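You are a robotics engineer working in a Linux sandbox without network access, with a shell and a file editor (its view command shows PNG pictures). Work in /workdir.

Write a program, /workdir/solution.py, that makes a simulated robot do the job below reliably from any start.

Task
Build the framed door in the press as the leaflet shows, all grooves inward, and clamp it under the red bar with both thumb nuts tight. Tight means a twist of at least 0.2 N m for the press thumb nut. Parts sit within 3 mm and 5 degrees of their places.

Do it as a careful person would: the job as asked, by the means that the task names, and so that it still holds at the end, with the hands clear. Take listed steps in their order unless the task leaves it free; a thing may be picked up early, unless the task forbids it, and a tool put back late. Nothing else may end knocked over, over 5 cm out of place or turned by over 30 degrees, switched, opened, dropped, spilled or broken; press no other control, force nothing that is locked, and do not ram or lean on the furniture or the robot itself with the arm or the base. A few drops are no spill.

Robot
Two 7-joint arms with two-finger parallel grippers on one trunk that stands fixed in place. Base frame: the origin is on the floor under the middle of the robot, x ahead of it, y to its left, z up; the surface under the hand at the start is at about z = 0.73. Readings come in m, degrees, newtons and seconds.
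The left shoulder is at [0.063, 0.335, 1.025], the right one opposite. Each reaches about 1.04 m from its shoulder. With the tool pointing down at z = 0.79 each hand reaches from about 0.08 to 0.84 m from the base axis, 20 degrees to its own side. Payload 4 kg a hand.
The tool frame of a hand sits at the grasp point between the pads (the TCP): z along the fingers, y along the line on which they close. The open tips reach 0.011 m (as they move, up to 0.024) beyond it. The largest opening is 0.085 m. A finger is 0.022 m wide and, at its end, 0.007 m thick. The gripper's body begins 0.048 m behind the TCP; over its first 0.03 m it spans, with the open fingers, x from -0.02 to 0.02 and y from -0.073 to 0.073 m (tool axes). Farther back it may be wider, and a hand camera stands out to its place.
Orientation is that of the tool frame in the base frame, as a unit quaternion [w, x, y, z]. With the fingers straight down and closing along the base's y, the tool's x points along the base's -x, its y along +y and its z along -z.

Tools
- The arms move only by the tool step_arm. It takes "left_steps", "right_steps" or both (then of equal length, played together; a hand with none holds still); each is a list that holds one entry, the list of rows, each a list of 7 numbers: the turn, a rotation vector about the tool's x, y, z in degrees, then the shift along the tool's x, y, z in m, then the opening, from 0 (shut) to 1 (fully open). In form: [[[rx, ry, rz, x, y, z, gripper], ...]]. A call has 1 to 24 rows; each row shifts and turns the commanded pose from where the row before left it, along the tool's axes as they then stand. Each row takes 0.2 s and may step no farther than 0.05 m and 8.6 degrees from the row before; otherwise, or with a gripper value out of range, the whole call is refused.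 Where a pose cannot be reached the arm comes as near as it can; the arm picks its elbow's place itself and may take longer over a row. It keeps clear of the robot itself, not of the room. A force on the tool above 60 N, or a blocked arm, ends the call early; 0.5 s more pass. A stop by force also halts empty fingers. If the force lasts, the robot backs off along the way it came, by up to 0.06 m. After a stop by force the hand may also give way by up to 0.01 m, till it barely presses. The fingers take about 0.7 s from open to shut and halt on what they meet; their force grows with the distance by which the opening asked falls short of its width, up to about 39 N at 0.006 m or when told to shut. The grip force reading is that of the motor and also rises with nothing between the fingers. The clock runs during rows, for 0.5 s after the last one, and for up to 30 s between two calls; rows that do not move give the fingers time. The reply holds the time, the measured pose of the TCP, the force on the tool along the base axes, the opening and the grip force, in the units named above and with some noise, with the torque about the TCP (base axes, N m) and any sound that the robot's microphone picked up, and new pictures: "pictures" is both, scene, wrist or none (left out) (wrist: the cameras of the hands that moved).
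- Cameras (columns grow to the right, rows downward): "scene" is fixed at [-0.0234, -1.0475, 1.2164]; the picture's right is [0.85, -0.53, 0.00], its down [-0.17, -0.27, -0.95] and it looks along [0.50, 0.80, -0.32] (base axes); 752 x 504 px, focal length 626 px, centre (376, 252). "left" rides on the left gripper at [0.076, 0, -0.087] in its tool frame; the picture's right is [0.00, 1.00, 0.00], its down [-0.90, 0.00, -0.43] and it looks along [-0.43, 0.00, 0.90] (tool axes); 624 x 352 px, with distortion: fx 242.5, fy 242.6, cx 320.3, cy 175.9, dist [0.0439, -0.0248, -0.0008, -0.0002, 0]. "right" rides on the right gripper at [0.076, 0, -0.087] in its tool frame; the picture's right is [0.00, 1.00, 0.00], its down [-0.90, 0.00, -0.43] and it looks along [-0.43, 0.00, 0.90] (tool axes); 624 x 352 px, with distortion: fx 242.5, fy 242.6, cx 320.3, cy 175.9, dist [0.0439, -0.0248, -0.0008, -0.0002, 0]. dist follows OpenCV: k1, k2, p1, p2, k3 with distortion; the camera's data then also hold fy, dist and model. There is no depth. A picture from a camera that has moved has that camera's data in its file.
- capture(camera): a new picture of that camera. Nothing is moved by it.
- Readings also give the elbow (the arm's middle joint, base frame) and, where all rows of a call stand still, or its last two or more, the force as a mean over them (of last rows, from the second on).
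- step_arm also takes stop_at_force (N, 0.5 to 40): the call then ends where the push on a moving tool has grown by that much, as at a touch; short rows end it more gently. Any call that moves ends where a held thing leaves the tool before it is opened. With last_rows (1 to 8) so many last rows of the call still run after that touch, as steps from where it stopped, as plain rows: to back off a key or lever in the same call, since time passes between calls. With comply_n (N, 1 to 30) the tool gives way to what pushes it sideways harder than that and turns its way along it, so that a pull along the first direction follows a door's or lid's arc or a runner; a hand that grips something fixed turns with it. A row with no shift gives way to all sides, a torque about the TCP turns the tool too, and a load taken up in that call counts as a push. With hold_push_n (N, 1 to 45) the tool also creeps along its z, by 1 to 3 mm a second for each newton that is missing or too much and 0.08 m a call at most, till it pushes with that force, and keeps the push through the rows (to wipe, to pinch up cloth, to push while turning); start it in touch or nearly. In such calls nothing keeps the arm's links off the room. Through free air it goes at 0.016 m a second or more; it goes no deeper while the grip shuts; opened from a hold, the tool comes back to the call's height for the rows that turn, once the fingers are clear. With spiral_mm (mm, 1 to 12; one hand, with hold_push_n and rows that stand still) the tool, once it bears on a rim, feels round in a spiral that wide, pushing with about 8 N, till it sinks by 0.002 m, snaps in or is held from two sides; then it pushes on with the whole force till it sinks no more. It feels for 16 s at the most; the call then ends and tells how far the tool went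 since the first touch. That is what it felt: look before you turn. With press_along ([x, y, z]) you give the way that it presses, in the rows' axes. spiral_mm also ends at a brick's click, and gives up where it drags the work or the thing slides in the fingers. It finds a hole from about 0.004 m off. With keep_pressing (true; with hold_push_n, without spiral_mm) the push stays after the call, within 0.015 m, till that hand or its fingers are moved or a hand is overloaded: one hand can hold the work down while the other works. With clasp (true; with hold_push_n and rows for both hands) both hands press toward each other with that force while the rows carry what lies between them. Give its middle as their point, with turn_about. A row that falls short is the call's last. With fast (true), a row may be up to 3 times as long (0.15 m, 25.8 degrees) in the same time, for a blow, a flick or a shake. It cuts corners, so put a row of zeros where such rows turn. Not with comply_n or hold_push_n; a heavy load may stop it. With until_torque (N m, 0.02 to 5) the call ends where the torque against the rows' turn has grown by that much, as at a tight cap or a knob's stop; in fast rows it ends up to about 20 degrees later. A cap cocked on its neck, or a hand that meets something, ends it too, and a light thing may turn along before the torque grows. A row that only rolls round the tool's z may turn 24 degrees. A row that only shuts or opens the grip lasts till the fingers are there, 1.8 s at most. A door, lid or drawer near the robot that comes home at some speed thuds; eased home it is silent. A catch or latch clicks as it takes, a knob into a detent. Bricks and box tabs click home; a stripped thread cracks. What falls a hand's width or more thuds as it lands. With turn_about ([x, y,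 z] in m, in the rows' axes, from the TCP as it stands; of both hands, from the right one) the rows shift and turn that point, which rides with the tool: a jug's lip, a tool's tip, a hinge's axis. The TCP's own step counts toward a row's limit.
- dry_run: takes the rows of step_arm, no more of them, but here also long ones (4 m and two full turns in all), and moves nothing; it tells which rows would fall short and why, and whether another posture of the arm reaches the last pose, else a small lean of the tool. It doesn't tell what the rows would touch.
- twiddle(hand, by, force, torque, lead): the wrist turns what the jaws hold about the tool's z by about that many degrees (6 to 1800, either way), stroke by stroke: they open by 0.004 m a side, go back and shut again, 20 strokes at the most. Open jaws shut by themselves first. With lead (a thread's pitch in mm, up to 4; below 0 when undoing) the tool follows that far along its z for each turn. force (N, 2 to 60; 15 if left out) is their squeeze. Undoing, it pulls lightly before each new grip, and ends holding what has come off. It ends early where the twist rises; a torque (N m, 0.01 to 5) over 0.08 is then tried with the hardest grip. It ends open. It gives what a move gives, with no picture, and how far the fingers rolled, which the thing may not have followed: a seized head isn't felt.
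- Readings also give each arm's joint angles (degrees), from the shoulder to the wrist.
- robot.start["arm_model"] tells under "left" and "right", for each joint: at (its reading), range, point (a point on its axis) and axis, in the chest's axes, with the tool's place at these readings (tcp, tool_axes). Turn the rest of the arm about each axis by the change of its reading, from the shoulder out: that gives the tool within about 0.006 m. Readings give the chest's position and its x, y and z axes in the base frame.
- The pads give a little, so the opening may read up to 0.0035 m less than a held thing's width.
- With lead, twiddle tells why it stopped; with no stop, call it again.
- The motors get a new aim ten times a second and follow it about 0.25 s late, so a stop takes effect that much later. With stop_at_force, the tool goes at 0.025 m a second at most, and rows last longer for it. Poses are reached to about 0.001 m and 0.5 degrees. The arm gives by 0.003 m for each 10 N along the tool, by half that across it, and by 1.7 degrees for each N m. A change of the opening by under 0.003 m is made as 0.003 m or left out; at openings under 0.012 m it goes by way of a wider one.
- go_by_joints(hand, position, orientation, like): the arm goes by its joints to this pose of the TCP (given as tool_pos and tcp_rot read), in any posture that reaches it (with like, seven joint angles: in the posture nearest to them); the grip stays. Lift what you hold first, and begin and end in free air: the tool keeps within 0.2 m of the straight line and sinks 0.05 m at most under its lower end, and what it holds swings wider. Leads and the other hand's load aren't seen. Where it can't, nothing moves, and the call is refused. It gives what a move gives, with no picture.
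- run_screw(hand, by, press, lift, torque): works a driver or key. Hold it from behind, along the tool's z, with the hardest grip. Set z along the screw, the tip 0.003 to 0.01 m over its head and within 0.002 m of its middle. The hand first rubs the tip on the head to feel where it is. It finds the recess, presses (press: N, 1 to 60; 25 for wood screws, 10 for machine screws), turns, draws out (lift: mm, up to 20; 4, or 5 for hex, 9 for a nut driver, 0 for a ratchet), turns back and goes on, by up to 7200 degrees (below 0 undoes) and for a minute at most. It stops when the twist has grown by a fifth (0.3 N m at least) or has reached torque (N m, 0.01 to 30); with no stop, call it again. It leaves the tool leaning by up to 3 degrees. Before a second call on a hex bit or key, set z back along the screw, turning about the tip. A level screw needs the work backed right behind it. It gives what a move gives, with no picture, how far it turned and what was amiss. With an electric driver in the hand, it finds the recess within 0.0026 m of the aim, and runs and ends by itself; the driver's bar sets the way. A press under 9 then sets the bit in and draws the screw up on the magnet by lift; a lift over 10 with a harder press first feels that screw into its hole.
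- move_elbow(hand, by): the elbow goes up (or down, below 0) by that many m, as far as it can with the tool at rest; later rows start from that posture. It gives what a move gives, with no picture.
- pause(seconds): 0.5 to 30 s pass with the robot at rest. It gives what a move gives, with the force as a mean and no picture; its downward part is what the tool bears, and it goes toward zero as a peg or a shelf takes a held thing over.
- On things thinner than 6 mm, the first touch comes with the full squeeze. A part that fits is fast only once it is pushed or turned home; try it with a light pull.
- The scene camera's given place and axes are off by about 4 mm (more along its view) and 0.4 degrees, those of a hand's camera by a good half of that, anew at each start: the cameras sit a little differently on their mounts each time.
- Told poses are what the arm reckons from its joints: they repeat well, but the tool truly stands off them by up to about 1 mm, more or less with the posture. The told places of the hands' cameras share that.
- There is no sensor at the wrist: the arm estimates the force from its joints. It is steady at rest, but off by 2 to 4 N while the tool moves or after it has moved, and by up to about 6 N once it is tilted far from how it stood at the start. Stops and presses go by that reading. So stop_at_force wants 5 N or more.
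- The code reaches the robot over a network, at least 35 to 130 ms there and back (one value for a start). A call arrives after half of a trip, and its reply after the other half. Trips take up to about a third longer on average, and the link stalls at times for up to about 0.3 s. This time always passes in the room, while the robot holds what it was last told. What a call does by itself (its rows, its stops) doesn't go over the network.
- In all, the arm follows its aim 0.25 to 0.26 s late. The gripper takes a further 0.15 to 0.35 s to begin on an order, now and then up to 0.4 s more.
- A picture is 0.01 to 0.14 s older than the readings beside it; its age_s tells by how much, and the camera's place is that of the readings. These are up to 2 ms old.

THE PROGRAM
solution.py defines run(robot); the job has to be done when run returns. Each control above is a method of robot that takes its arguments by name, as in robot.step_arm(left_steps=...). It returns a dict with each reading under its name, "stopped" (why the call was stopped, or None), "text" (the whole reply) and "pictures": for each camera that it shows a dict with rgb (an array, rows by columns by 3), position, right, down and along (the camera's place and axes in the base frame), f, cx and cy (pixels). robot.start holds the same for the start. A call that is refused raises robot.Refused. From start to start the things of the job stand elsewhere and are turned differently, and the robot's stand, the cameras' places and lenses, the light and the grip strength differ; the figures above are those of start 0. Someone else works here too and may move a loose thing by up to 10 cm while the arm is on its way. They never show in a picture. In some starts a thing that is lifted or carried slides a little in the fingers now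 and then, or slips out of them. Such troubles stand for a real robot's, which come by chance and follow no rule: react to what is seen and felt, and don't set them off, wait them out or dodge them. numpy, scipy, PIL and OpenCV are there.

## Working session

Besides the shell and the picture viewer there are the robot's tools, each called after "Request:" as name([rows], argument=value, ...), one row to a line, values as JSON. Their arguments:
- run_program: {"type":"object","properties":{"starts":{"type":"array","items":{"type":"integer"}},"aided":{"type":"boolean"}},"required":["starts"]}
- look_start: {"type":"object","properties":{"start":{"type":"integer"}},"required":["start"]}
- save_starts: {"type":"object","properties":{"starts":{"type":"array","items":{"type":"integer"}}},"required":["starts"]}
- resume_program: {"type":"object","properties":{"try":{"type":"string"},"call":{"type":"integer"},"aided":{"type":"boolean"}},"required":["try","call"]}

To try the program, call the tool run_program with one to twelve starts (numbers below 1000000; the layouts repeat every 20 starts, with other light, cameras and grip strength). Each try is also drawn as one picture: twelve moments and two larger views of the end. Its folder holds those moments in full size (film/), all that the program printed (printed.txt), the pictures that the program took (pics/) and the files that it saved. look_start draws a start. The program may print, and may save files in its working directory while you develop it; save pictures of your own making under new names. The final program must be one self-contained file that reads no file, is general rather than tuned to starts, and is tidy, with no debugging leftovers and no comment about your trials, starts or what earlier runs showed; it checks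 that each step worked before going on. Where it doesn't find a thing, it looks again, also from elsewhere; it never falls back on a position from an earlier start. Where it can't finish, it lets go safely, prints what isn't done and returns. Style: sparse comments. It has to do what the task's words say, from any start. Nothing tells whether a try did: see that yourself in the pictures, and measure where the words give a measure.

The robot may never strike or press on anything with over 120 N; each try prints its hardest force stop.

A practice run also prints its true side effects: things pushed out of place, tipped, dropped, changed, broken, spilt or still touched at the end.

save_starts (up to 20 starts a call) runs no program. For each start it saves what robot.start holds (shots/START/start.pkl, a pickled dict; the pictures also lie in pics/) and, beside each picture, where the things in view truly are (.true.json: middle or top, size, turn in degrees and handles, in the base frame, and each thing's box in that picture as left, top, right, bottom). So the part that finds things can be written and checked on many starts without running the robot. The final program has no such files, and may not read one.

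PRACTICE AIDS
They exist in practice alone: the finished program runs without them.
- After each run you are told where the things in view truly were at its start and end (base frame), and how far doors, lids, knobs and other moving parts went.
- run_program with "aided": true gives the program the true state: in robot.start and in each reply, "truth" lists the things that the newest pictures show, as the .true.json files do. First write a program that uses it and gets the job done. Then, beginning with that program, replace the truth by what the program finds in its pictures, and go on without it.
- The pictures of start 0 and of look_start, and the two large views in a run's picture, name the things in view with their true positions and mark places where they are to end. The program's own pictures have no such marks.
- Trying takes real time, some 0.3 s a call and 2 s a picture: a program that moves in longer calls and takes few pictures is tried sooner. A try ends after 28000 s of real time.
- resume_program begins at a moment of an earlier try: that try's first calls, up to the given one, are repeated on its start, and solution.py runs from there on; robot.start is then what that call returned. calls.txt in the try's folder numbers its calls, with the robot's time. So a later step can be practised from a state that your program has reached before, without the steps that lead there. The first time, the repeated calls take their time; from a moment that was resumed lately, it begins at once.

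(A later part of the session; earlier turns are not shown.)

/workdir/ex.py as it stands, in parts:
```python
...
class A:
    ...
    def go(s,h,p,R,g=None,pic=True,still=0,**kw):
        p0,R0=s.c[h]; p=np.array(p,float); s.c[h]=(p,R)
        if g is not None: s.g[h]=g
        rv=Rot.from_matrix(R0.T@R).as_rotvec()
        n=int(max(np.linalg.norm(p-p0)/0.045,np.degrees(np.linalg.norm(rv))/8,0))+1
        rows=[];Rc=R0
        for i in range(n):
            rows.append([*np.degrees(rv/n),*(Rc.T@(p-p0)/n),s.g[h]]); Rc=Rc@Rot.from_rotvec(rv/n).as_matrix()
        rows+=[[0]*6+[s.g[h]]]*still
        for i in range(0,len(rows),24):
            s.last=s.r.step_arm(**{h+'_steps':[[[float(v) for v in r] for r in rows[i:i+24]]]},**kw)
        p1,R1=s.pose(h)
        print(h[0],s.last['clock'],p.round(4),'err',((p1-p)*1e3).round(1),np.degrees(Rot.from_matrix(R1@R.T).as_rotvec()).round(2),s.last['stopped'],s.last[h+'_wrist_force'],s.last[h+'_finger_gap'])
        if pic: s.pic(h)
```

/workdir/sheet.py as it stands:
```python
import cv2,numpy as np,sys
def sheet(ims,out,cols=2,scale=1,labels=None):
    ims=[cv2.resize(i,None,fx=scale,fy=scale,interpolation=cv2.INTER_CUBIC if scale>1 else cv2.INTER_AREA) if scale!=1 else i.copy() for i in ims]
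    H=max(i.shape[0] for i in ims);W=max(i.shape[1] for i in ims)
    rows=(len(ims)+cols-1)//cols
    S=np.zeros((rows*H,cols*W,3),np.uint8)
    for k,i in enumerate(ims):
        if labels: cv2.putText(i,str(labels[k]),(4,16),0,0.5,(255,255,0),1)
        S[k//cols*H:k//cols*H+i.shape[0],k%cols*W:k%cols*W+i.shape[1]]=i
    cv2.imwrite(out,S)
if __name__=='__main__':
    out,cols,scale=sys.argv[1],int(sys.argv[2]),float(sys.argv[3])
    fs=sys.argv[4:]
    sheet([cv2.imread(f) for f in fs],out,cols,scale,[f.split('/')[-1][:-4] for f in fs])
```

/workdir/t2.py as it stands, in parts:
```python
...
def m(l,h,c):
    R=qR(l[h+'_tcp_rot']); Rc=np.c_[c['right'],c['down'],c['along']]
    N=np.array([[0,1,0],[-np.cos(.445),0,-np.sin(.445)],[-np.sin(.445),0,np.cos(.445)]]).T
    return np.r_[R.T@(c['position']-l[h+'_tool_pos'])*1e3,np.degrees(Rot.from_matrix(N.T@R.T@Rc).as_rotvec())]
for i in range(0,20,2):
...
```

View /workdir/v/a.png

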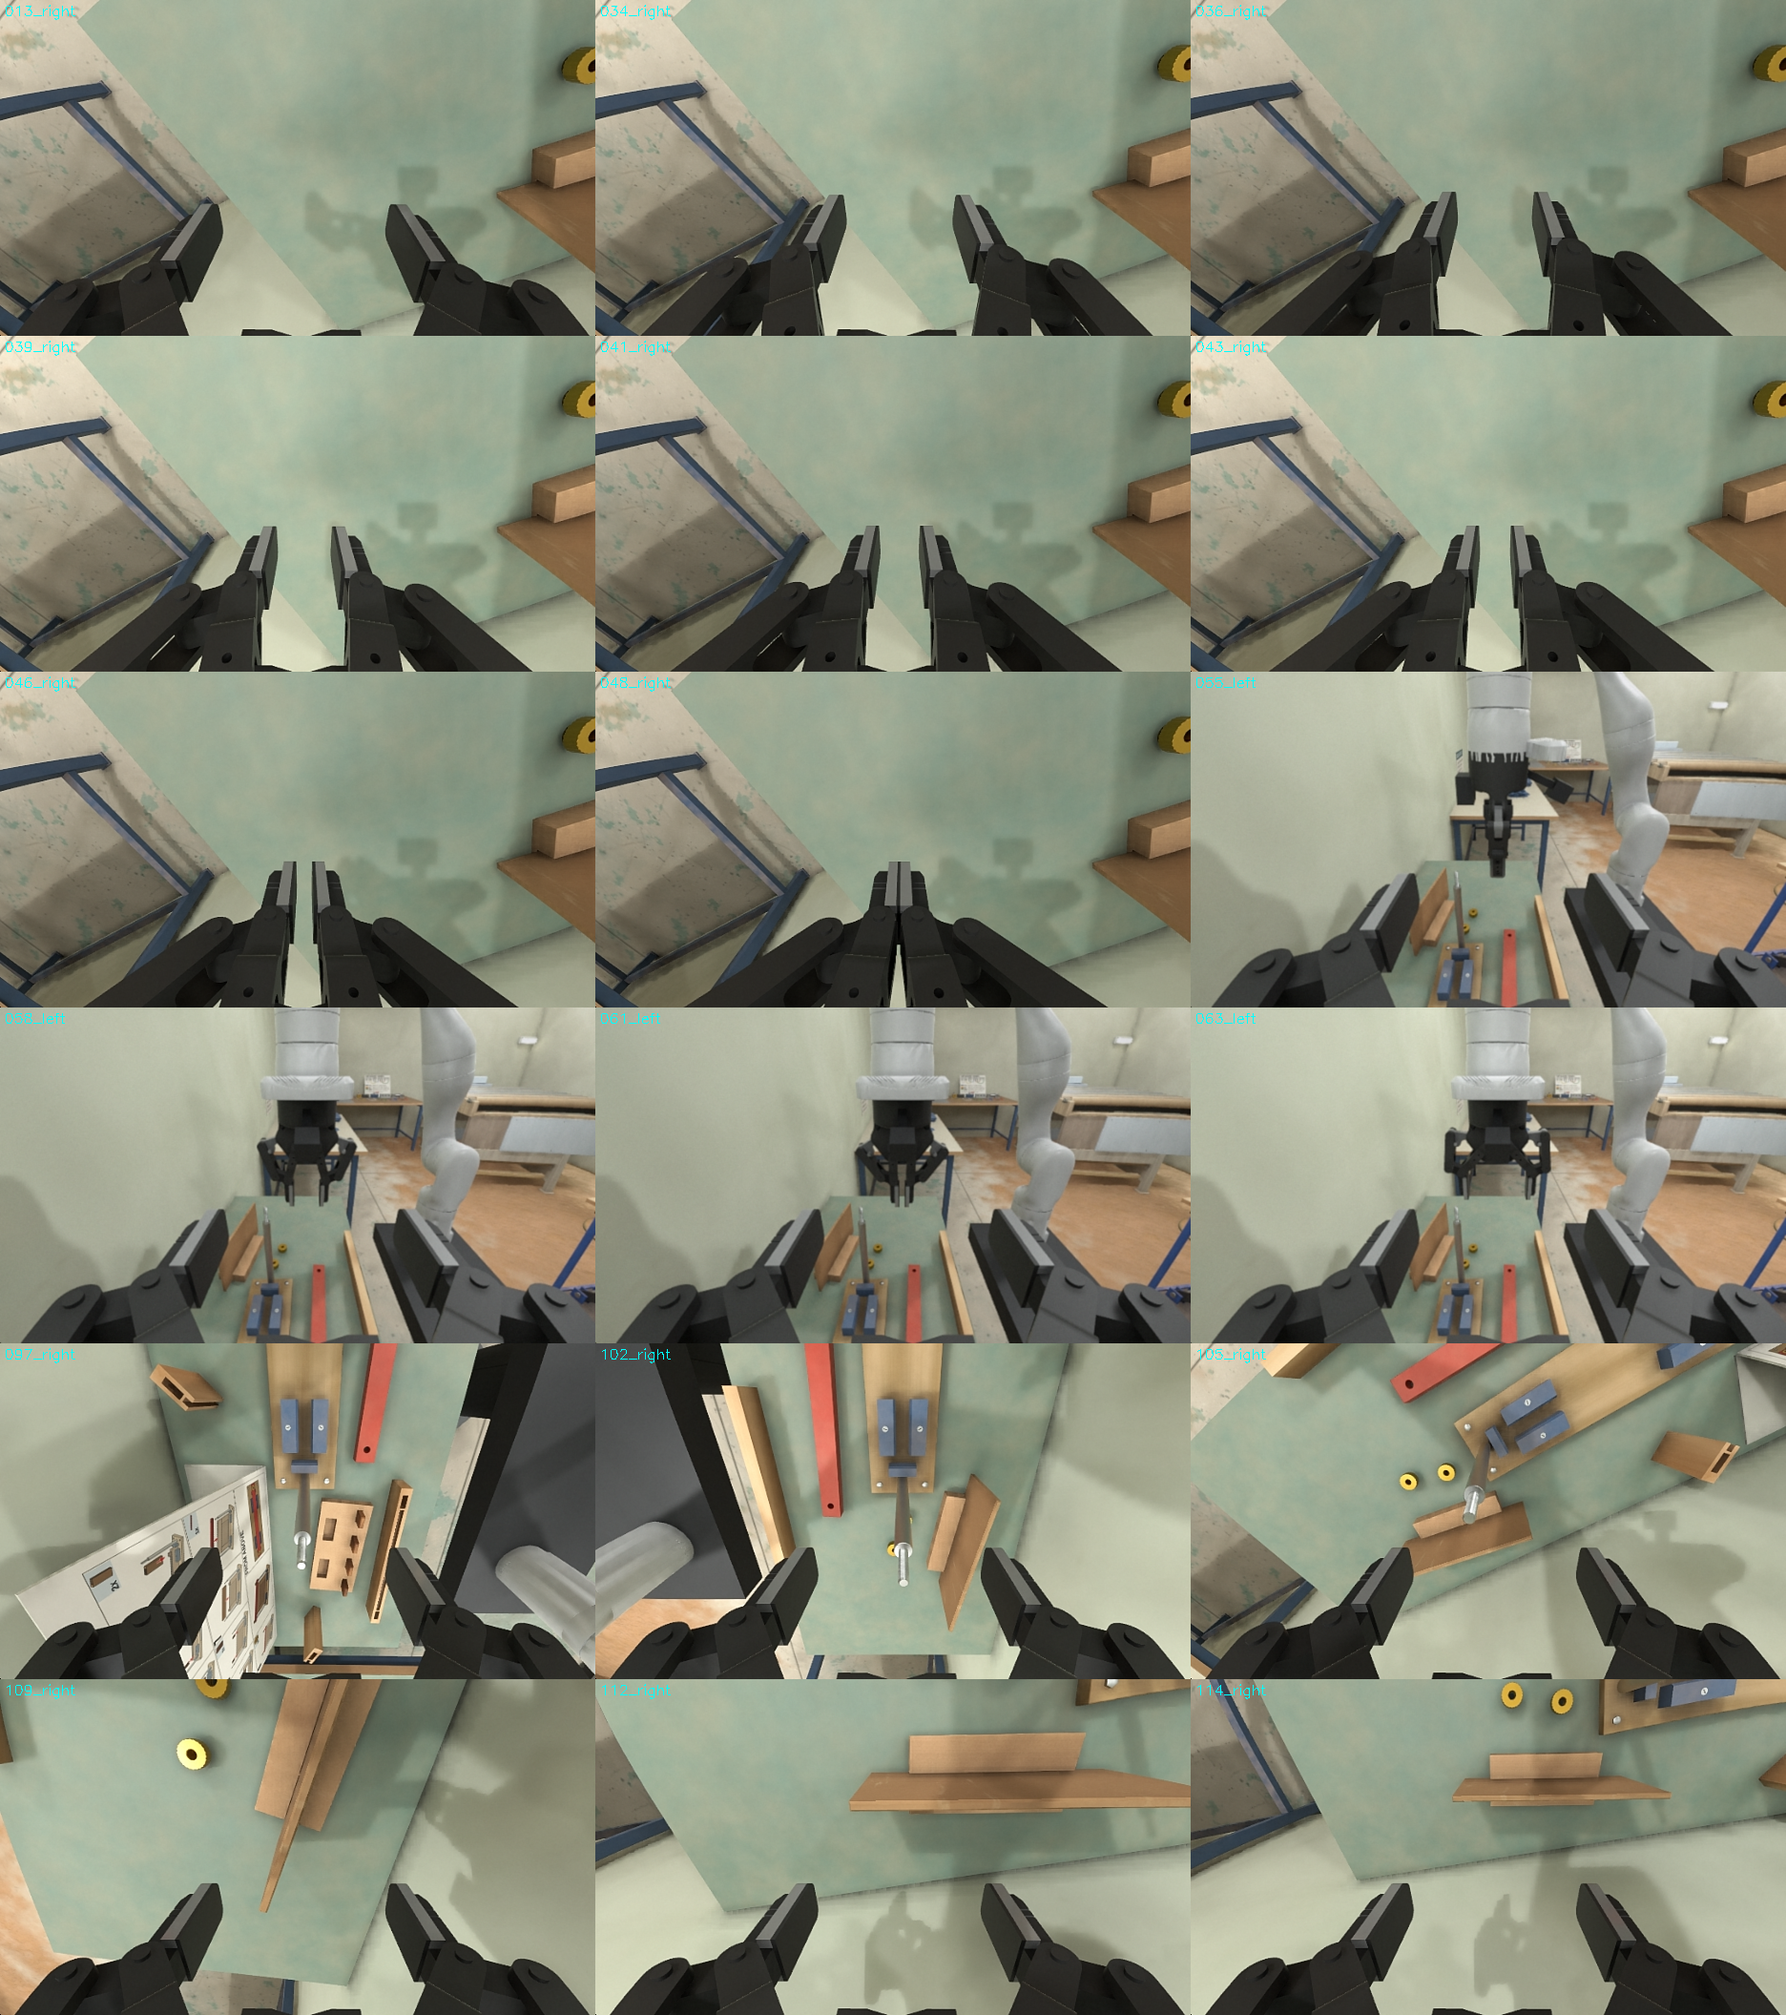

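Request:
run_program(starts=[3], aided=true)

```text
start 3: the program ran to its end; ended at 131 s after 158 calls; force stops 0; side effects: none; picture: runs/004_start3/film.png
truly, at the start (base frame, m): door stile middle [0.33, 0.309, 0.752], turned 88.0 degrees; door stile middle [0.273, -0.231, 0.752], turned -90.0 degrees; door rail middle [0.625, 0.026, 0.78], turned 134.0 degrees; door rail middle [0.466, 0.482, 0.78], turned 61.0 degrees; loose tenon middle [0.402, 0.376, 0.755], turned -96.0 degrees; loose tenon middle [0.397, 0.325, 0.755], turned -96.0 degrees; loose tenon middle [0.392, 0.273, 0.755], turned -96.0 degrees; loose tenon middle [0.386, 0.221, 0.755], turned -96.0 degrees; centre panel middle [0.576, -0.312, 0.793], turned -99.0 degrees; clamp bar middle [0.377, -0.073, 0.741], turned -93.0 degrees; press thumb nut middle [0.468, -0.341, 0.739], turned 79.0 degrees; press thumb nut middle [0.486, -0.28, 0.739], turned -67.0 degrees; leaflet middle [0.617, 0.344, 0.875], turned -90.0 degrees; rail holder middle [0.418, 0.296, 0.739], turned -96.0 degrees
truly, at the end (base frame, m): door stile middle [0.33, 0.309, 0.752], turned 88.0 degrees; door stile middle [0.273, -0.231, 0.752], turned -90.0 degrees; door rail middle [0.625, 0.026, 0.78], turned 134.0 degrees; door rail middle [0.466, 0.482, 0.78], turned 61.0 degrees; loose tenon middle [0.402, 0.376, 0.755], turned -96.0 degrees; loose tenon middle [0.397, 0.325, 0.755], turned -96.0 degrees; loose tenon middle [0.392, 0.273, 0.755], turned -96.0 degrees; loose tenon middle [0.386, 0.221, 0.755], turned -96.0 degrees; centre panel middle [0.576, -0.312, 0.793], turned -99.0 degrees; clamp bar middle [0.377, -0.073, 0.741], turned -93.0 degrees; press thumb nut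 middle [0.468, -0.341, 0.739], turned 79.0 degrees; press thumb nut middle [0.486, -0.28, 0.739], turned -67.0 degrees; panel holder middle [0.576, -0.312, 0.742], turned -99.0 degrees; leaflet middle [0.617, 0.344, 0.875], turned -90.0 degrees; rail holder middle [0.418, 0.296, 0.739], turned -96.0 degrees
r 3.0 [ 0.48 -0.05  1.05] err [0.2 0.  0.2] [-0.08  0.08 -0.32] None [0.5, 1.3, -0.8] 0.0853
r 4.6 [ 0.48 -0.08  0.86] err [-0.4  0.   0.4] [-0.16  0.   -0.16] None [0.1, -1.2, 0.3] 0.0853
```

```bash
cd /workdir; cat > t3.py <<'EOF'
import pickle,numpy as np
np.set_printoptions(precision=2,suppress=True,linewidth=170)
L=pickle.load(open('runs/004_start3/log.pkl','rb'))
for i,((p,R),l,n) in enumerate(L[:64]):
    if i==0 or l['right_joint angles']!=L[i-1][1]['right_joint angles']: print(i,(p-[.48,-.08,.86])*1e3,(l['right_tool_pos']-p)*1e3,l['right_joint angles'],l['right_wrist_force'])
E=np.array([(l['right_tool_pos']-p)*1e3 for (p,R),l,n in L[96:]])
print(E.mean(0),E.std(0)); print(E[1::2].T)
J=np.array([l['right_joint angles'] for _,l,n in L[97::2]]); print(J.T)
EOF
python3 t3.py
```

```text
0 [0.25 0.   0.  ] [-0.95 -0.2   0.7 ] [42.6, 36.0, 18.7, 94.0, -13.7, 52.3, 71.1] [-0.5, -0.8, -0.1]
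2 [0.75 0.   0.  ] [-0.05  0.1   0.5 ] [42.6, 36.1, 18.7, 93.8, -13.7, 52.4, 71.1] [-1.0, 0.5, -0.5]
7 [2. 0. 0.] [-0.3 -0.6  0.7] [42.4, 36.2, 18.7, 93.6, -13.7, 52.5, 71.2] [-0.2, 0.0, -1.7]
8 [2.25 0.   0.  ] [-0.55 -0.6   0.6 ] [42.4, 36.2, 18.7, 93.7, -13.7, 52.4, 71.2] [-0.2, -0.1, -1.7]
13 [3.5 0.  0. ] [-0.9 -0.4  0.8] [42.3, 36.3, 18.6, 93.4, -13.7, 52.6, 71.2] [0.4, 0.4, -0.9]
14 [3.75 0.   0.  ] [-1.15 -0.4   0.8 ] [42.3, 36.3, 18.6, 93.4, -13.7, 52.5, 71.2] [0.4, 0.5, -0.9]
20 [2.75 0.   0.  ] [-1.05 -0.4   0.6 ] [42.4, 36.2, 18.6, 93.7, -13.6, 52.4, 71.2] [-0.1, 0.8, -0.4]
25 [1.5 0.  0. ] [-1.   0.4  0.6] [42.6, 36.1, 18.6, 93.8, -13.6, 52.4, 71.0] [-0.2, 0.1, -0.7]
26 [1.25 0.   0.  ] [-0.75  0.3   0.7 ] [42.5, 36.1, 18.6, 93.8, -13.6, 52.4, 71.0] [-0.3, 0.1, -0.7]
30 [0.25 0.   0.  ] [-0.15  0.2   0.8 ] [42.6, 36.0, 18.6, 93.9, -13.6, 52.3, 71.0] [-0.6, 1.0, -0.3]
31 [0. 0. 0.] [0.  0.1 0.4] [42.5, 36.1, 18.6, 93.9, -13.6, 52.3, 71.0] [-0.6, 1.0, -0.5]
34 [0.   0.75 0.  ] [-0.4   0.25  0.7 ] [42.6, 36.1, 18.6, 93.9, -13.6, 52.3, 70.9] [-1.1, 0.7, 0.8]
40 [0.   2.25 0.  ] [-0.5  -0.35  0.6 ] [42.8, 36.1, 18.6, 93.8, -13.6, 52.3, 70.8] [-0.5, 0.4, 0.5]
41 [0.  2.5 0. ] [-0.5 -0.7  0.5] [42.7, 36.1, 18.6, 93.8, -13.6, 52.3, 70.8] [-0.5, 0.4, 0.5]
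45 [0.  3.5 0. ] [-1.  -0.7  0.6] [43.7, 36.3, 19.9, 93.8, -14.6, 52.5, 71.5] [-0.8, 0.8, 0.3]
51 [0. 3. 0.] [-0.5 -1.5  0.4] [43.5, 36.3, 19.9, 93.8, -14.6, 52.5, 71.6] [0.5, 0.6, -0.4]
52 [0.   2.75 0.  ] [-0.5  -1.15  0.5 ] [43.6, 36.3, 19.9, 93.8, -14.6, 52.5, 71.6] [0.6, 0.6, -0.3]
56 [0.   1.75 0.  ] [-0.3  -0.65  0.5 ] [43.5, 36.3, 19.9, 93.9, -14.5, 52.5, 71.7] [0.8, 1.1, 0.4]
57 [0.  1.5 0. ] [-0.2 -0.5  0.8] [43.4, 36.2, 19.9, 93.9, -14.5, 52.5, 71.7] [0.5, 1.3, 0.6]
62 [0.   0.25 0.  ] [ 0.1  -0.45  0.4 ] [43.3, 36.2, 19.8, 94.0, -14.5, 52.4, 71.8] [0.2, 0.8, 0.6]
63 [0. 0. 0.] [ 0.1 -0.1  0.5] [43.3, 36.2, 19.9, 94.0, -14.5, 52.4, 71.8] [0.3, 0.8, 0.7]
[-0.34 -0.22  0.47] [0.3  0.27 0.28]
[[ 0.  -0.3 -0.5  0.1 -0.8 -0.8 -0.4 -0.6 -0.7 -0.1 -0.1  0.2 -0.4 -0.5 -0.5 -0.1 -0.7  0.1 -0.2 -0.8  0.3 -0.6 -1.  -0.2 -0.3 -0.2  0.  -0.1 -0.2 -0.1]
 [ 0.1  0.3  0.1 -0.2 -0.2 -0.4 -0.5 -0.7  0.  -0.6 -0.3 -0.2 -0.2 -0.4 -0.4  0.4 -0.5  0.   0.   0.  -0.8  0.   0.  -0.1 -0.1 -0.3 -0.6 -0.1 -0.2 -0.2]
 [ 0.5  0.6  0.9  0.3  0.2  0.7  0.4  0.6  0.7  0.5  0.3  0.4  0.6 -0.2  0.2  0.8  0.4 -0.1  0.4  1.   0.4  0.2  0.1  0.5  0.9  0.4  0.8  0.9  0.4  0.1]]
[[ 43.3  43.1  43.1  42.9  42.9  42.6  43.2  43.   42.9  42.7  42.6  43.4  43.3  43.2  43.2  43.1  42.7  43.4  43.1  42.9  42.7  43.4  43.1  43.   42.8  42.6  43.3
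   43.2  43.2  43. ]
 [ 36.2  36.2  36.1  36.2  36.1  36.   36.1  36.1  36.1  36.1  36.1  36.2  36.1  36.2  36.2  36.2  36.1  36.3  36.2  36.   36.1  36.2  36.1  36.1  36.   36.   36.1
   36.1  36.2  36.1]
 [ 19.7  19.4  19.3  19.2  19.   18.6  19.6  19.3  19.2  19.   18.8  20.   19.8  19.7  19.6  19.3  18.8  19.9  19.5  19.1  18.9  19.9  19.4  19.1  19.   18.7  19.8
   19.7  19.6  19.4]
 [ 93.9  93.9  94.   93.9  94.1  94.1  94.2  94.1  94.   94.   94.   93.9  94.1  94.1  94.1  93.9  94.1  93.9  94.   94.1  94.   94.   94.1  93.9  94.1  94.1  94.
   94.   94.   94.1]
 [-14.4 -14.2 -14.1 -14.1 -13.9 -13.7 -14.3 -14.1 -14.1 -13.9 -13.8 -14.6 -14.5 -14.5 -14.4 -14.1 -13.8 -14.5 -14.2 -14.1 -13.7 -14.7 -14.3 -13.9 -13.8 -13.7 -14.4
  -14.4 -14.3 -14.2]
 [ 52.4  52.4  52.4  52.3  52.3  52.2  52.2  52.3  52.3  52.3  52.3  52.5  52.3  52.2  52.3  52.5  52.2  52.4  52.4  52.3  52.2  52.4  52.3  52.4  52.3  52.1  52.4
   52.4  52.4  52.2]
 [ 71.7  71.4  71.5  71.4  71.2  71.1  71.6  71.5  71.4  71.3  71.2  71.9  71.8  71.8  71.7  71.4  71.2  71.8  71.5  71.4  71.2  71.9  71.6  71.3  71.3  71.1  71.7
   71.7  71.7  71.6]]
```

```bash
mkdir -p /workdir/src; cd /workdir; cat > src/a_base.py <<'EOF'
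"""Builds the framed door in the press and clamps it under the red bar."""
import itertools

import cv2
import numpy as np
from scipy import ndimage
from scipy.spatial.transform import Rotation

EX, EY, EZ = np.eye(3)
HANDS = ("left", "right")


class Trouble(Exception):
    """A step did not work."""


# ---------------------------------------------------------------- geometry

def frame(rot=np.eye(3), pos=(0, 0, 0)):
    pose = np.eye(4)
    pose[:3, :3], pose[:3, 3] = rot, pos
    return pose


def shift(x=0.0, y=0.0, z=0.0):
    return frame(pos=(x, y, z))


def turn(axis, degrees):
    return frame(cv2.Rodrigues(np.radians(degrees) * np.asarray(axis, float))[0])


def level(x, y, z, yaw):
    return shift(x, y, z) @ turn(EZ, yaw)


def twist(d):
    """Pose from a shift (m) and a rotation vector (degrees)."""
    return frame(cv2.Rodrigues(np.radians(np.asarray(d[3:6], float)))[0], d[:3])


def untwist(pose):
    return np.r_[pose[:3, 3], np.degrees(Rotation.from_matrix(pose[:3, :3]).as_rotvec())]


def inv(pose):
    return frame(pose[:3, :3].T, -pose[:3, :3].T @ pose[:3, 3])


def place(pose, points):
    return np.asarray(points, float) @ pose[:3, :3].T + pose[:3, 3]


def moved(pose, by):
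    return frame(pose[:3, :3], pose[:3, 3] + by)


def yaw_of(pose):
    return np.degrees(np.arctan2(pose[1, 0], pose[0, 0]))


def wrap(angle, period=360.0):
    return (angle + period / 2) % period - period / 2


def unit(v):
    return v / np.maximum(np.linalg.norm(v, axis=-1, keepdims=True), 1e-12)


def downward(pos, azimuth, lean=0.0):
    """Tool pose with the fingers down, the camera toward azimuth and the wrist leant toward the camera."""
    return level(*pos, azimuth) @ turn(EX, 180) @ turn(EY, -lean)


def blend(a, b, s):
    d = untwist(inv(a) @ b)
    return a @ twist(d * s)


def tip_reach(gap):
    """How far the finger tips reach beyond the TCP."""
    return np.sqrt(0.057 ** 2 - (gap / 2 - 0.005) ** 2) - 0.0327

EOF
cat > src/b_shapes.py <<'EOF'

# ---------------------------------------------------------------- shapes

class Shape:
    """Edge samples (point, tangent, the two face normals) and solid boxes of a thing."""

    def __init__(self):
        self.rows, self.boxes, self.rods = [], [], []

    def edge(self, a, b, n1, n2, weight=1.0):
        a, b = np.array(a, float), np.array(b, float)
        length = round(float(np.linalg.norm(b - a)), 3)
        count = int(np.clip(length / 0.0015, 3, 16 + length / 0.012))
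        for s in np.linspace(0, 1, count + 2)[1:-1]:
            self.rows.append(np.r_[a + s * (b - a), unit(b - a), n1, n2, weight])

    def solid(self, lo, hi):
        self.boxes.append((np.array(lo, float), np.array(hi, float)))

    def prism(self, outline, axis, lo, hi, soft=None):
        """Convex outline (anticlockwise about axis) drawn out along axis; edges at z = soft count little."""
        def point(uv, w):
            return np.roll([uv[0], uv[1], w], (axis + 1) % 3)

        def add(a, b, n1, n2):
            on_ground = soft is not None and max(a[2], b[2]) < soft + 1e-6
            self.edge(a, b, n1, n2, 0.3 if on_ground else 1.0)

        outline = np.array(outline, float)
        sides = unit(np.roll(outline, -1, 0) - outline)
        normals = [point((s[1], -s[0]), 0) for s in sides]
        for i, uv in enumerate(outline):
            following = outline[(i + 1) % len(outline)]
            add(point(uv, lo), point(uv, hi), normals[i - 1], normals[i])
            for w, sign in ((lo, -1), (hi, 1)):
                add(point(uv, w), point(following, w), normals[i], point((0, 0), sign))
        self.solid(point(outline.min(0), lo), point(outline.max(0), hi))

    def block(self, lo, hi, soft=None):
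        self.prism([(lo[0], lo[1]), (hi[0], lo[1]), (hi[0], hi[1]), (lo[0], hi[1])], 2, lo[2], hi[2], soft)

    def chain(self, points, normal):
        for a, b in zip(points, points[1:]):
            self.edge(a, b, normal, normal)

    def opening(self, x0, x1, half, z, up=1):
        self.chain([(x0, -half, z), (x1, -half, z), (x1, half, z), (x0, half, z), (x0, -half, z)], EZ * up)

    def ring(self, x, y, z, radius, up=1, convex=False, count=24):
        for a in np.linspace(0, 2 * np.pi, count, endpoint=False):
            out = np.array([np.cos(a), np.sin(a), 0])
            self.rows.append(np.r_[(x, y, z) + radius * out, np.cross(EZ, out), EZ * up,
                                   out if convex else EZ * up, 1.0])

    def rod(self, x, y, z0, z1, radius):
        self.rods.append((np.linspace((x, y, z0), (x, y, z1), 14)[1:-1], radius))
        self.solid((x - radius * 0.7, y - radius * 0.7, z0), (x + radius * 0.7, y + radius * 0.7, z1))

    def done(self):
        self.rows = np.array(self.rows)
        self.lo = np.min([b[0] for b in self.boxes], 0)
        self.hi = np.max([b[1] for b in self.boxes], 0)
        return self

    def samples(self, eye):
        """All edge samples; rods add their outlines as seen from eye."""
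        rows = [self.rows]
        for axis, radius in self.rods:
            toward = unit((eye - axis[0]) * (1, 1, 0))
            for side in (-1, 1):
                rim = axis + side * radius * np.cross(EZ, toward)
                rows.append(np.c_[rim, np.tile(np.r_[EZ, toward, toward, 1.0], (len(rim), 1))])
        return np.vstack(rows)

EOF
cat > src/c_view.py <<'EOF'

# ---------------------------------------------------------------- pictures

MOUNT = frame(np.array([[0, -0.9026, -0.4305], [1, 0, 0], [0, -0.4305, 0.9026]]), (0.076, 0, -0.087))


class View:
    """A picture with its lens, the told camera pose and the pixels that the fingers hide."""

    def __init__(self, name, picture, gap=None):
        self.name = name
        self.rgb = np.asarray(picture["rgb"], np.float32)
        self.height, self.width = self.rgb.shape[:2]
        u, _, vt = np.linalg.svd(np.c_[picture["right"], picture["down"], picture["along"]])
        self.told = frame(u @ vt, picture["position"])
        self.pose = self.told
        self.focal = np.array([picture["f"], picture.get("fy", picture["f"])], float)
        self.centre = np.array([picture["cx"], picture["cy"]], float) - 0.5
        self.dist = np.array(picture.get("dist", np.zeros(5)), float)
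        self.clear = np.ones((self.height, self.width), np.uint8)
        if gap is not None:
            self.mask_fingers(gap)

    def mask_fingers(self, gap):
        g, tip = gap / 2, tip_reach(gap)
        pad = [(x, g + y, tip + z) for x in (-0.012, 0.012)
               for y, z in ((-0.0005, 0.001), (0.008, 0.001), (0.018, -0.039), (-0.0005, -0.039))]
        link = [(x, y, z) for x in (-0.012, 0.019)
                for y, z in ((g + 0.003, tip - 0.038), (g + 0.034, tip - 0.043), (0.066, -0.066), (0.009, -0.075))]
        for side, points in itertools.product((-1, 1), (pad, link)):
            outline = self.pixels(place(inv(MOUNT), np.array(points) * (1, side, 1)))
            cv2.fillConvexPoly(self.clear, cv2.convexHull(np.round(outline).astype(np.int32)), 0)
        self.clear[-14:] = 0
        self.clear = cv2.erode(self.clear, np.ones((7, 7), np.uint8))

    def pixels(self, points):
        """Pixels of points given in the camera's frame."""
        xy = points[..., :2] / np.maximum(points[..., 2:], 1e-3)
        x, y = xy[..., 0], xy[..., 1]
        k1, k2, p1, p2, k3 = self.dist
        r2 = np.minimum(x * x + y * y, 2.8)
        gain = 1 + r2 * (k1 + r2 * (k2 + r2 * k3))
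        x, y = np.clip(x, -3, 3), np.clip(y, -3, 3)
        bent = np.stack([2 * p1 * x * y + p2 * (r2 + 2 * x * x), p1 * (r2 + 2 * y * y) + 2 * p2 * x * y], -1)
        return (xy * gain[..., None] + bent) * self.focal + self.centre

    def project(self, points):
        return self.pixels(place(inv(self.pose), points))

    def rays(self, pixels):
        pixels = np.asarray(pixels, float)
        ray = np.concatenate([(pixels - self.centre) / self.focal, np.ones(pixels.shape[:-1] + (1,))], -1)
        for _ in range(8):
            ray[..., :2] += (pixels - self.pixels(ray)) / self.focal
        return ray @ self.pose[:3, :3].T

    def on_plane(self, pixels, z):
        ray, eye = self.rays(pixels), self.pose[:3, 3]
        return eye + ray * ((z - eye[2]) / np.minimum(ray[..., 2:], -1e-3))

    def shows(self, pixels, margin=4):
        u, v = np.round(pixels[..., 0]).astype(int), np.round(pixels[..., 1]).astype(int)
        inside = (u >= margin) & (u < self.width - margin) & (v >= margin) & (v < self.height - margin)
        return inside & (self.clear[np.clip(v, 0, self.height - 1), np.clip(u, 0, self.width - 1)] > 0)


def hidden(eye, points, things, inset=0.0004):
    """Which points lie behind a solid of one of the (shape, pose) things, seen from eye."""
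    out = np.zeros(len(points), bool)
    for shape, pose in things:
        back = inv(pose)
        start = place(back, eye)
        way = place(back, points) - start
        way[np.abs(way) < 1e-9] = 1e-9
        for lo, hi in shape.boxes:
            a, b = (lo + inset - start) / way, (hi - inset - start) / way
            enter, leave = np.minimum(a, b).max(1), np.maximum(a, b).min(1)
            out |= (enter < leave) & (leave > 0) & ((1 - enter) * np.linalg.norm(way, axis=1) > 0.003)
    return out


def visible(view, camera, shape, pose, others=()):
    """Indices of the samples that the view shows, with their pixels and the edge normals there."""
    relative = inv(camera) @ pose
    eye = inv(relative)[:3, 3]
    rows = shape.samples(eye)
    toward = unit(eye - rows[:, :3])
    facing = np.maximum((toward * rows[:, 6:9]).sum(1), (toward * rows[:, 9:12]).sum(1))
    points = place(relative, rows[:, :3])
    pixels = view.pixels(points)
    along = view.pixels(place(relative, rows[:, :3] + 1e-4 * rows[:, 3:6])) - pixels
    squashed = np.linalg.norm(along, axis=1) < 0.25e-4 * view.focal[0] / np.maximum(points[:, 2], 1e-3)
    index = np.flatnonzero((facing > 0.03) & (points[:, 2] > 0.02) & view.shows(pixels) & ~squashed)
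    index = index[~hidden(camera[:3, 3], place(pose, rows[index, :3]), [(shape, pose), *others])]
    return index, pixels[index], unit(along[index])[:, ::-1] * (1, -1), rows[index, 12]


def edge_profile(view, pixels, normals, radius):
    """Colour change per pixel across the edge, in half-pixel steps out to radius."""
    offsets = np.arange(-2 * int(radius + 2.5), 2 * int(radius + 2.5) + 1) / 2
    line = pixels[:, None] + normals[:, None] * offsets[:, None]
    along = (normals[:, ::-1] * (1, -1))[:, None]
    colours = sum(cv2.remap(view.rgb, (line + s * along).astype(np.float32), None, cv2.INTER_CUBIC,
                            borderMode=cv2.BORDER_REPLICATE) for s in (-0.8, 0, 0.8)) / 3
    slope = ndimage.gaussian_filter1d(np.sqrt(np.maximum(colours, 0) + 40) * 26, 1.1, axis=1, order=1) * 2
    return offsets, np.linalg.norm(slope, axis=2)


def edge_offsets(view, pixels, normals, radius):
    """Distance along each normal to the likeliest edge, and that edge's strength (0 where there is none)."""
    if not len(pixels):
        return np.zeros(0), np.zeros(0)
    offsets, strength = edge_profile(view, pixels, normals, radius)
    left, middle, right = strength[:, :-2], strength[:, 1:-1], strength[:, 2:]
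    offsets = offsets[1:-1]
    peak = (middle >= left) & (middle > right) & (np.abs(offsets) <= radius)
    best = np.argmax(peak * np.sqrt(middle) * np.exp(-0.5 * (offsets / radius) ** 2 * 2), 1)
    a, b, c, found = (m[np.arange(len(best)), best] for m in (left, middle, right, peak))
    return offsets[best] + 0.25 * (a - c) / np.minimum(a - 2 * b + c, -1e-6) * found, b * found


class Fit:
    """Result of adjust: the values, their scatter, and per sight the share of samples that lie on an edge."""

    def __init__(self, values, scatter, seen, matched):
        self.values, self.scatter = values, scatter
        self.seen, self.matched = np.array(seen), np.array(matched)
        self.share = self.matched.sum() / max(self.seen.sum(), 1)


def adjust(sights, sigma, radii=(5, 3, 2, 1.5), others=(), start=None):
    """Fits values so that model edges meet picture edges.

    sights(values) lists (view, camera pose, shape, pose); sigma is each value's leeway about zero.
    """
    sigma = np.asarray(sigma, float)
    values = np.zeros(len(sigma)) if start is None else np.array(start, float)
    steps = np.minimum(sigma, 1.0) * 1e-3

    def misses(x, matches):
        out = []
        for (view, camera, shape, pose), (index, target, normals, _) in zip(sights(x), matches):
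            relative = inv(camera) @ pose
            points = shape.samples(inv(relative)[:3, 3])[index, :3]
            out.append(((view.pixels(place(relative, points)) - target) * normals).sum(1))
        return np.concatenate(out)

    for radius in radii:
        matches, current = [], sights(values)
        for view, camera, shape, pose in current:
            rest = [(s, p) for v, _, s, p in current if v is view and p is not pose]
            index, pixels, normals, weight = visible(view, camera, shape, pose, [*others, *rest])
            offset, strength = edge_offsets(view, pixels, normals, radius)
            trust = weight * np.clip((strength - 3) / 15, 0, 1)
            matches.append((index, pixels + normals * offset[:, None], normals, trust))
        trust = np.concatenate([m[3] for m in matches])
        miss = misses(values, matches)
        slopes = np.array([(misses(values + d, matches) - miss) / d.sum() for d in np.diag(steps)]).T
        change = np.zeros(len(values))
        for scale in np.geomspace(radius, max(0.2 * radius, 0.35), 6):
            weight = trust / (1 + ((miss + slopes @ change) / scale) ** 2) ** 2 / 0.5 ** 2
            normal = slopes.T @ (slopes * weight[:, None]) + np.diag(sigma ** -2)
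            change = -np.linalg.solve(normal, slopes.T @ (weight * miss) + values / sigma ** 2)
        values = values + change
    good = np.split((np.abs(miss + slopes @ change) < 0.8) & (trust > 0.03),
                    np.cumsum([len(m[0]) for m in matches])[:-1])
    return Fit(values, np.sqrt(np.diag(np.linalg.inv(normal))), [len(g) for g in good], [g.sum() for g in good])

EOF
cat > dev.py <<'EOF'
import glob,pickle,sys,os,json,time
for _f in sorted(glob.glob('/workdir/src/*.py')): exec(compile(open(_f).read(),_f,'exec'))
from sheet import sheet
np.set_printoptions(precision=4,suppress=True,linewidth=170)
def logviews(run):
    out=[]
    for h,c,l in pickle.load(open(glob.glob(f'runs/{run:03d}_*')[0]+'/log.pkl','rb')):
        v=View(h,c['pictures'][h],l.get(h+'_finger_gap')); v.reading=l; out.append(v)
    return out
def draw(view,things,k=2,box=None,camera=None,others=(),mask=True):
    im=np.clip(view.rgb,0,255).astype(np.uint8)[...,::-1].copy()
    if mask:
        e=cv2.morphologyEx(view.clear,cv2.MORPH_GRADIENT,np.ones((2,2),np.uint8))>0; im[e]=(255,0,255)
    im=cv2.resize(im,None,fx=k,fy=k,interpolation=cv2.INTER_CUBIC); allp=[]
    for s,p in things:
        i,px,n,w=visible(view,view.pose if camera is None else camera,s,p,[t for t in list(things)+list(others) if t[1] is not p])
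        o,st=edge_offsets(view,px,n,1.5); allp+=list(px)
        for q,oo,ss in zip(px,o,st):
            cv2.circle(im,tuple(np.round(((q+.5)*k-.5)*16).astype(int)),10,(0,255,0) if abs(oo)<.8 and ss>4 else (0,0,255),-1,cv2.LINE_AA,4)
    if box=='auto' and allp:
        a=np.array(allp); box=[*(np.maximum(a.min(0)-10,0)).astype(int),*(a.max(0)+10).astype(int)]
    if box is not None and box!='auto': im=im[box[1]*k:box[3]*k,box[0]*k:box[2]*k]
    return im
EOF
cat > t4.py <<'EOF'
exec(open('dev.py').read())
V=logviews(2); W=logviews(3)
def press(d):
    s=Shape()
    L,Wd,H,u0,u1,v0,v1,h,c,su0,su1,sv,sh,sc,pu,pr,sz,tr,tz=d
    s.block((-L,-Wd,-H),(L,Wd,0),soft=-H)
    for a in (-1,1):
        for b in (-1,1):
            o=[(v0,0),(v1,0),(v1,h),(v0+c,h),(v0,h-c)]
            if b<0: o=[(-y,z) for y,z in o[::-1]]
            s.prism(o,0,*sorted((a*u0,a*u1)),soft=0)
        o=[(su0,0),(su1,0),(su1,sh),(su0+sc,sh),(su0,sh-sc)]
        if a<0: o=[(-y,z) for y,z in o[::-1]]
        s.prism([(z,x) for x,z in o[::-1]],1,-sv,sv,soft=0)
        s.rod(a*pu,0,0.03,sz,pr); s.ring(a*pu,0,sz,pr,convex=True); s.rod(a*pu,0,sz,tz-.002,tr); s.ring(a*pu,0,tz,tr-.001,convex=True)
    return s.done()
d0=np.array([.2,.05,.018,.065,.135,.0095,.0325,.026,.003,.151,.166,.02,.026,.003,.178,.008,.189,.004,.225])
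T0=level(.481,-.030,.748,90)
vs=V[:15]+W[16:33]
P=press(d0)
def s1(x): return [(v,v.told@twist(x[4:10]),P,T0@twist([*x[:3],0,0,x[3]])) for v in vs]
t=time.time(); f=adjust(s1,[.01,.01,.01,2]+[.004]*3+[.5]*3,radii=(5,4,3,2,2,1.5)); print(time.time()-t,f.values,f.share,f.matched/f.seen)
n=len(vs)
import functools
@functools.lru_cache(40)
def pc(k): return press(d0+np.array(k))
def s2(x):
    P=pc(tuple(x[10:29])); T=T0@twist([*x[:3],0,0,x[3]])
    return [(v,moved(v.told@twist(x[4:10]),x[29+3*i:32+3*i]),P,T) for i,v in enumerate(vs)]
f=adjust(s2,[.01,.01,.01,2]+[.004]*3+[.5]*3+[.002]*19+[.0005]*3*n,radii=(2,1.5,1.5),start=np.r_[f.values,np.zeros(19+3*n)])
print(f.values[:10],f.share); print(dict(zip('L,Wd,H,u0,u1,v0,v1,h,c,su0,su1,sv,sh,sc,pu,pr,sz,tr,tz'.split(','),((d0+f.values[10:29])*1e3).round(2).tolist())))
print((f.values[29:].reshape(-1,3)*1e3).round(1).T)
S=s2(f.values)
sheet([draw(S[i][0],[S[i][2:]],camera=S[i][1]) for i in (6,9,20,30)],'v/a.png',2,0.8)
EOF
python3 t4.py
```

```text
1.3511102199554443 [-0.0012 -0.0013 -0.0008 -0.0371  0.0016 -0.      0.0009 -0.1546 -0.3463  0.0663] 0.8183960411593748 [0.8755 0.8683 0.803  0.7125 0.6946 0.7922 0.7046 0.908  0.737  0.8177 0.848  0.5381 0.5808 0.2835 0.869  0.5252 0.9298 0.8134 0.8604 0.828  0.8363 0.8114 0.718  0.842
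 0.8987 0.8529 0.903  0.8722 0.9031 0.8979 0.914  0.9148]
[-0.0013 -0.0013 -0.0003 -0.0017  0.0012 -0.0001  0.0019 -0.1437 -0.2501  0.0574] 0.9239651244992538
{'L': 199.5, 'Wd': 49.57, 'H': 17.0, 'u0': 64.97, 'u1': 135.03, 'v0': 9.31, 'v1': 32.01, 'h': 25.39, 'c': 2.65, 'su0': 150.15, 'su1': 165.27, 'sv': 19.93, 'sh': 25.1, 'sc': 3.08, 'pu': 178.07, 'pr': 7.88, 'sz': 189.82, 'tr': 3.86, 'tz': 224.21}
[[-0.   0.1  0.1  0.1 -0.2  0.1 -0.2 -0.2 -0.   0.2  0.1  0.5  0.2  0.4  0.4 -0.5 -0.3 -0.2  0.  -0.1  0.1 -0.3 -0.2  0.  -0.1  0.1 -0.  -0.2  0.1 -0.   0.1  0.1]
 [-0.1  0.2  0.2 -0.3 -0.  -0.1 -0.3 -0.2  0.2 -0.5 -0.4  0.2 -0.1  0.1 -0.3 -0.3  0.4 -0.1  0.2  0.1  0.2  0.1  0.7  0.4  0.   0.1 -0.1 -0.3 -0.2 -0.   0.2  0.1]
 [ 0.1  0.3  0.   0.  -0.1 -0.2 -0.2  0.2 -0.  -0.3 -0.2 -0.1  0.1  0.3  0.2  0.1 -0.1 -0.2  0.   0.1  0.4 -0.  -0.1  0.1  0.1 -0.1  0.1 -0.2  0.3 -0.4 -0.2 -0.1]]
```

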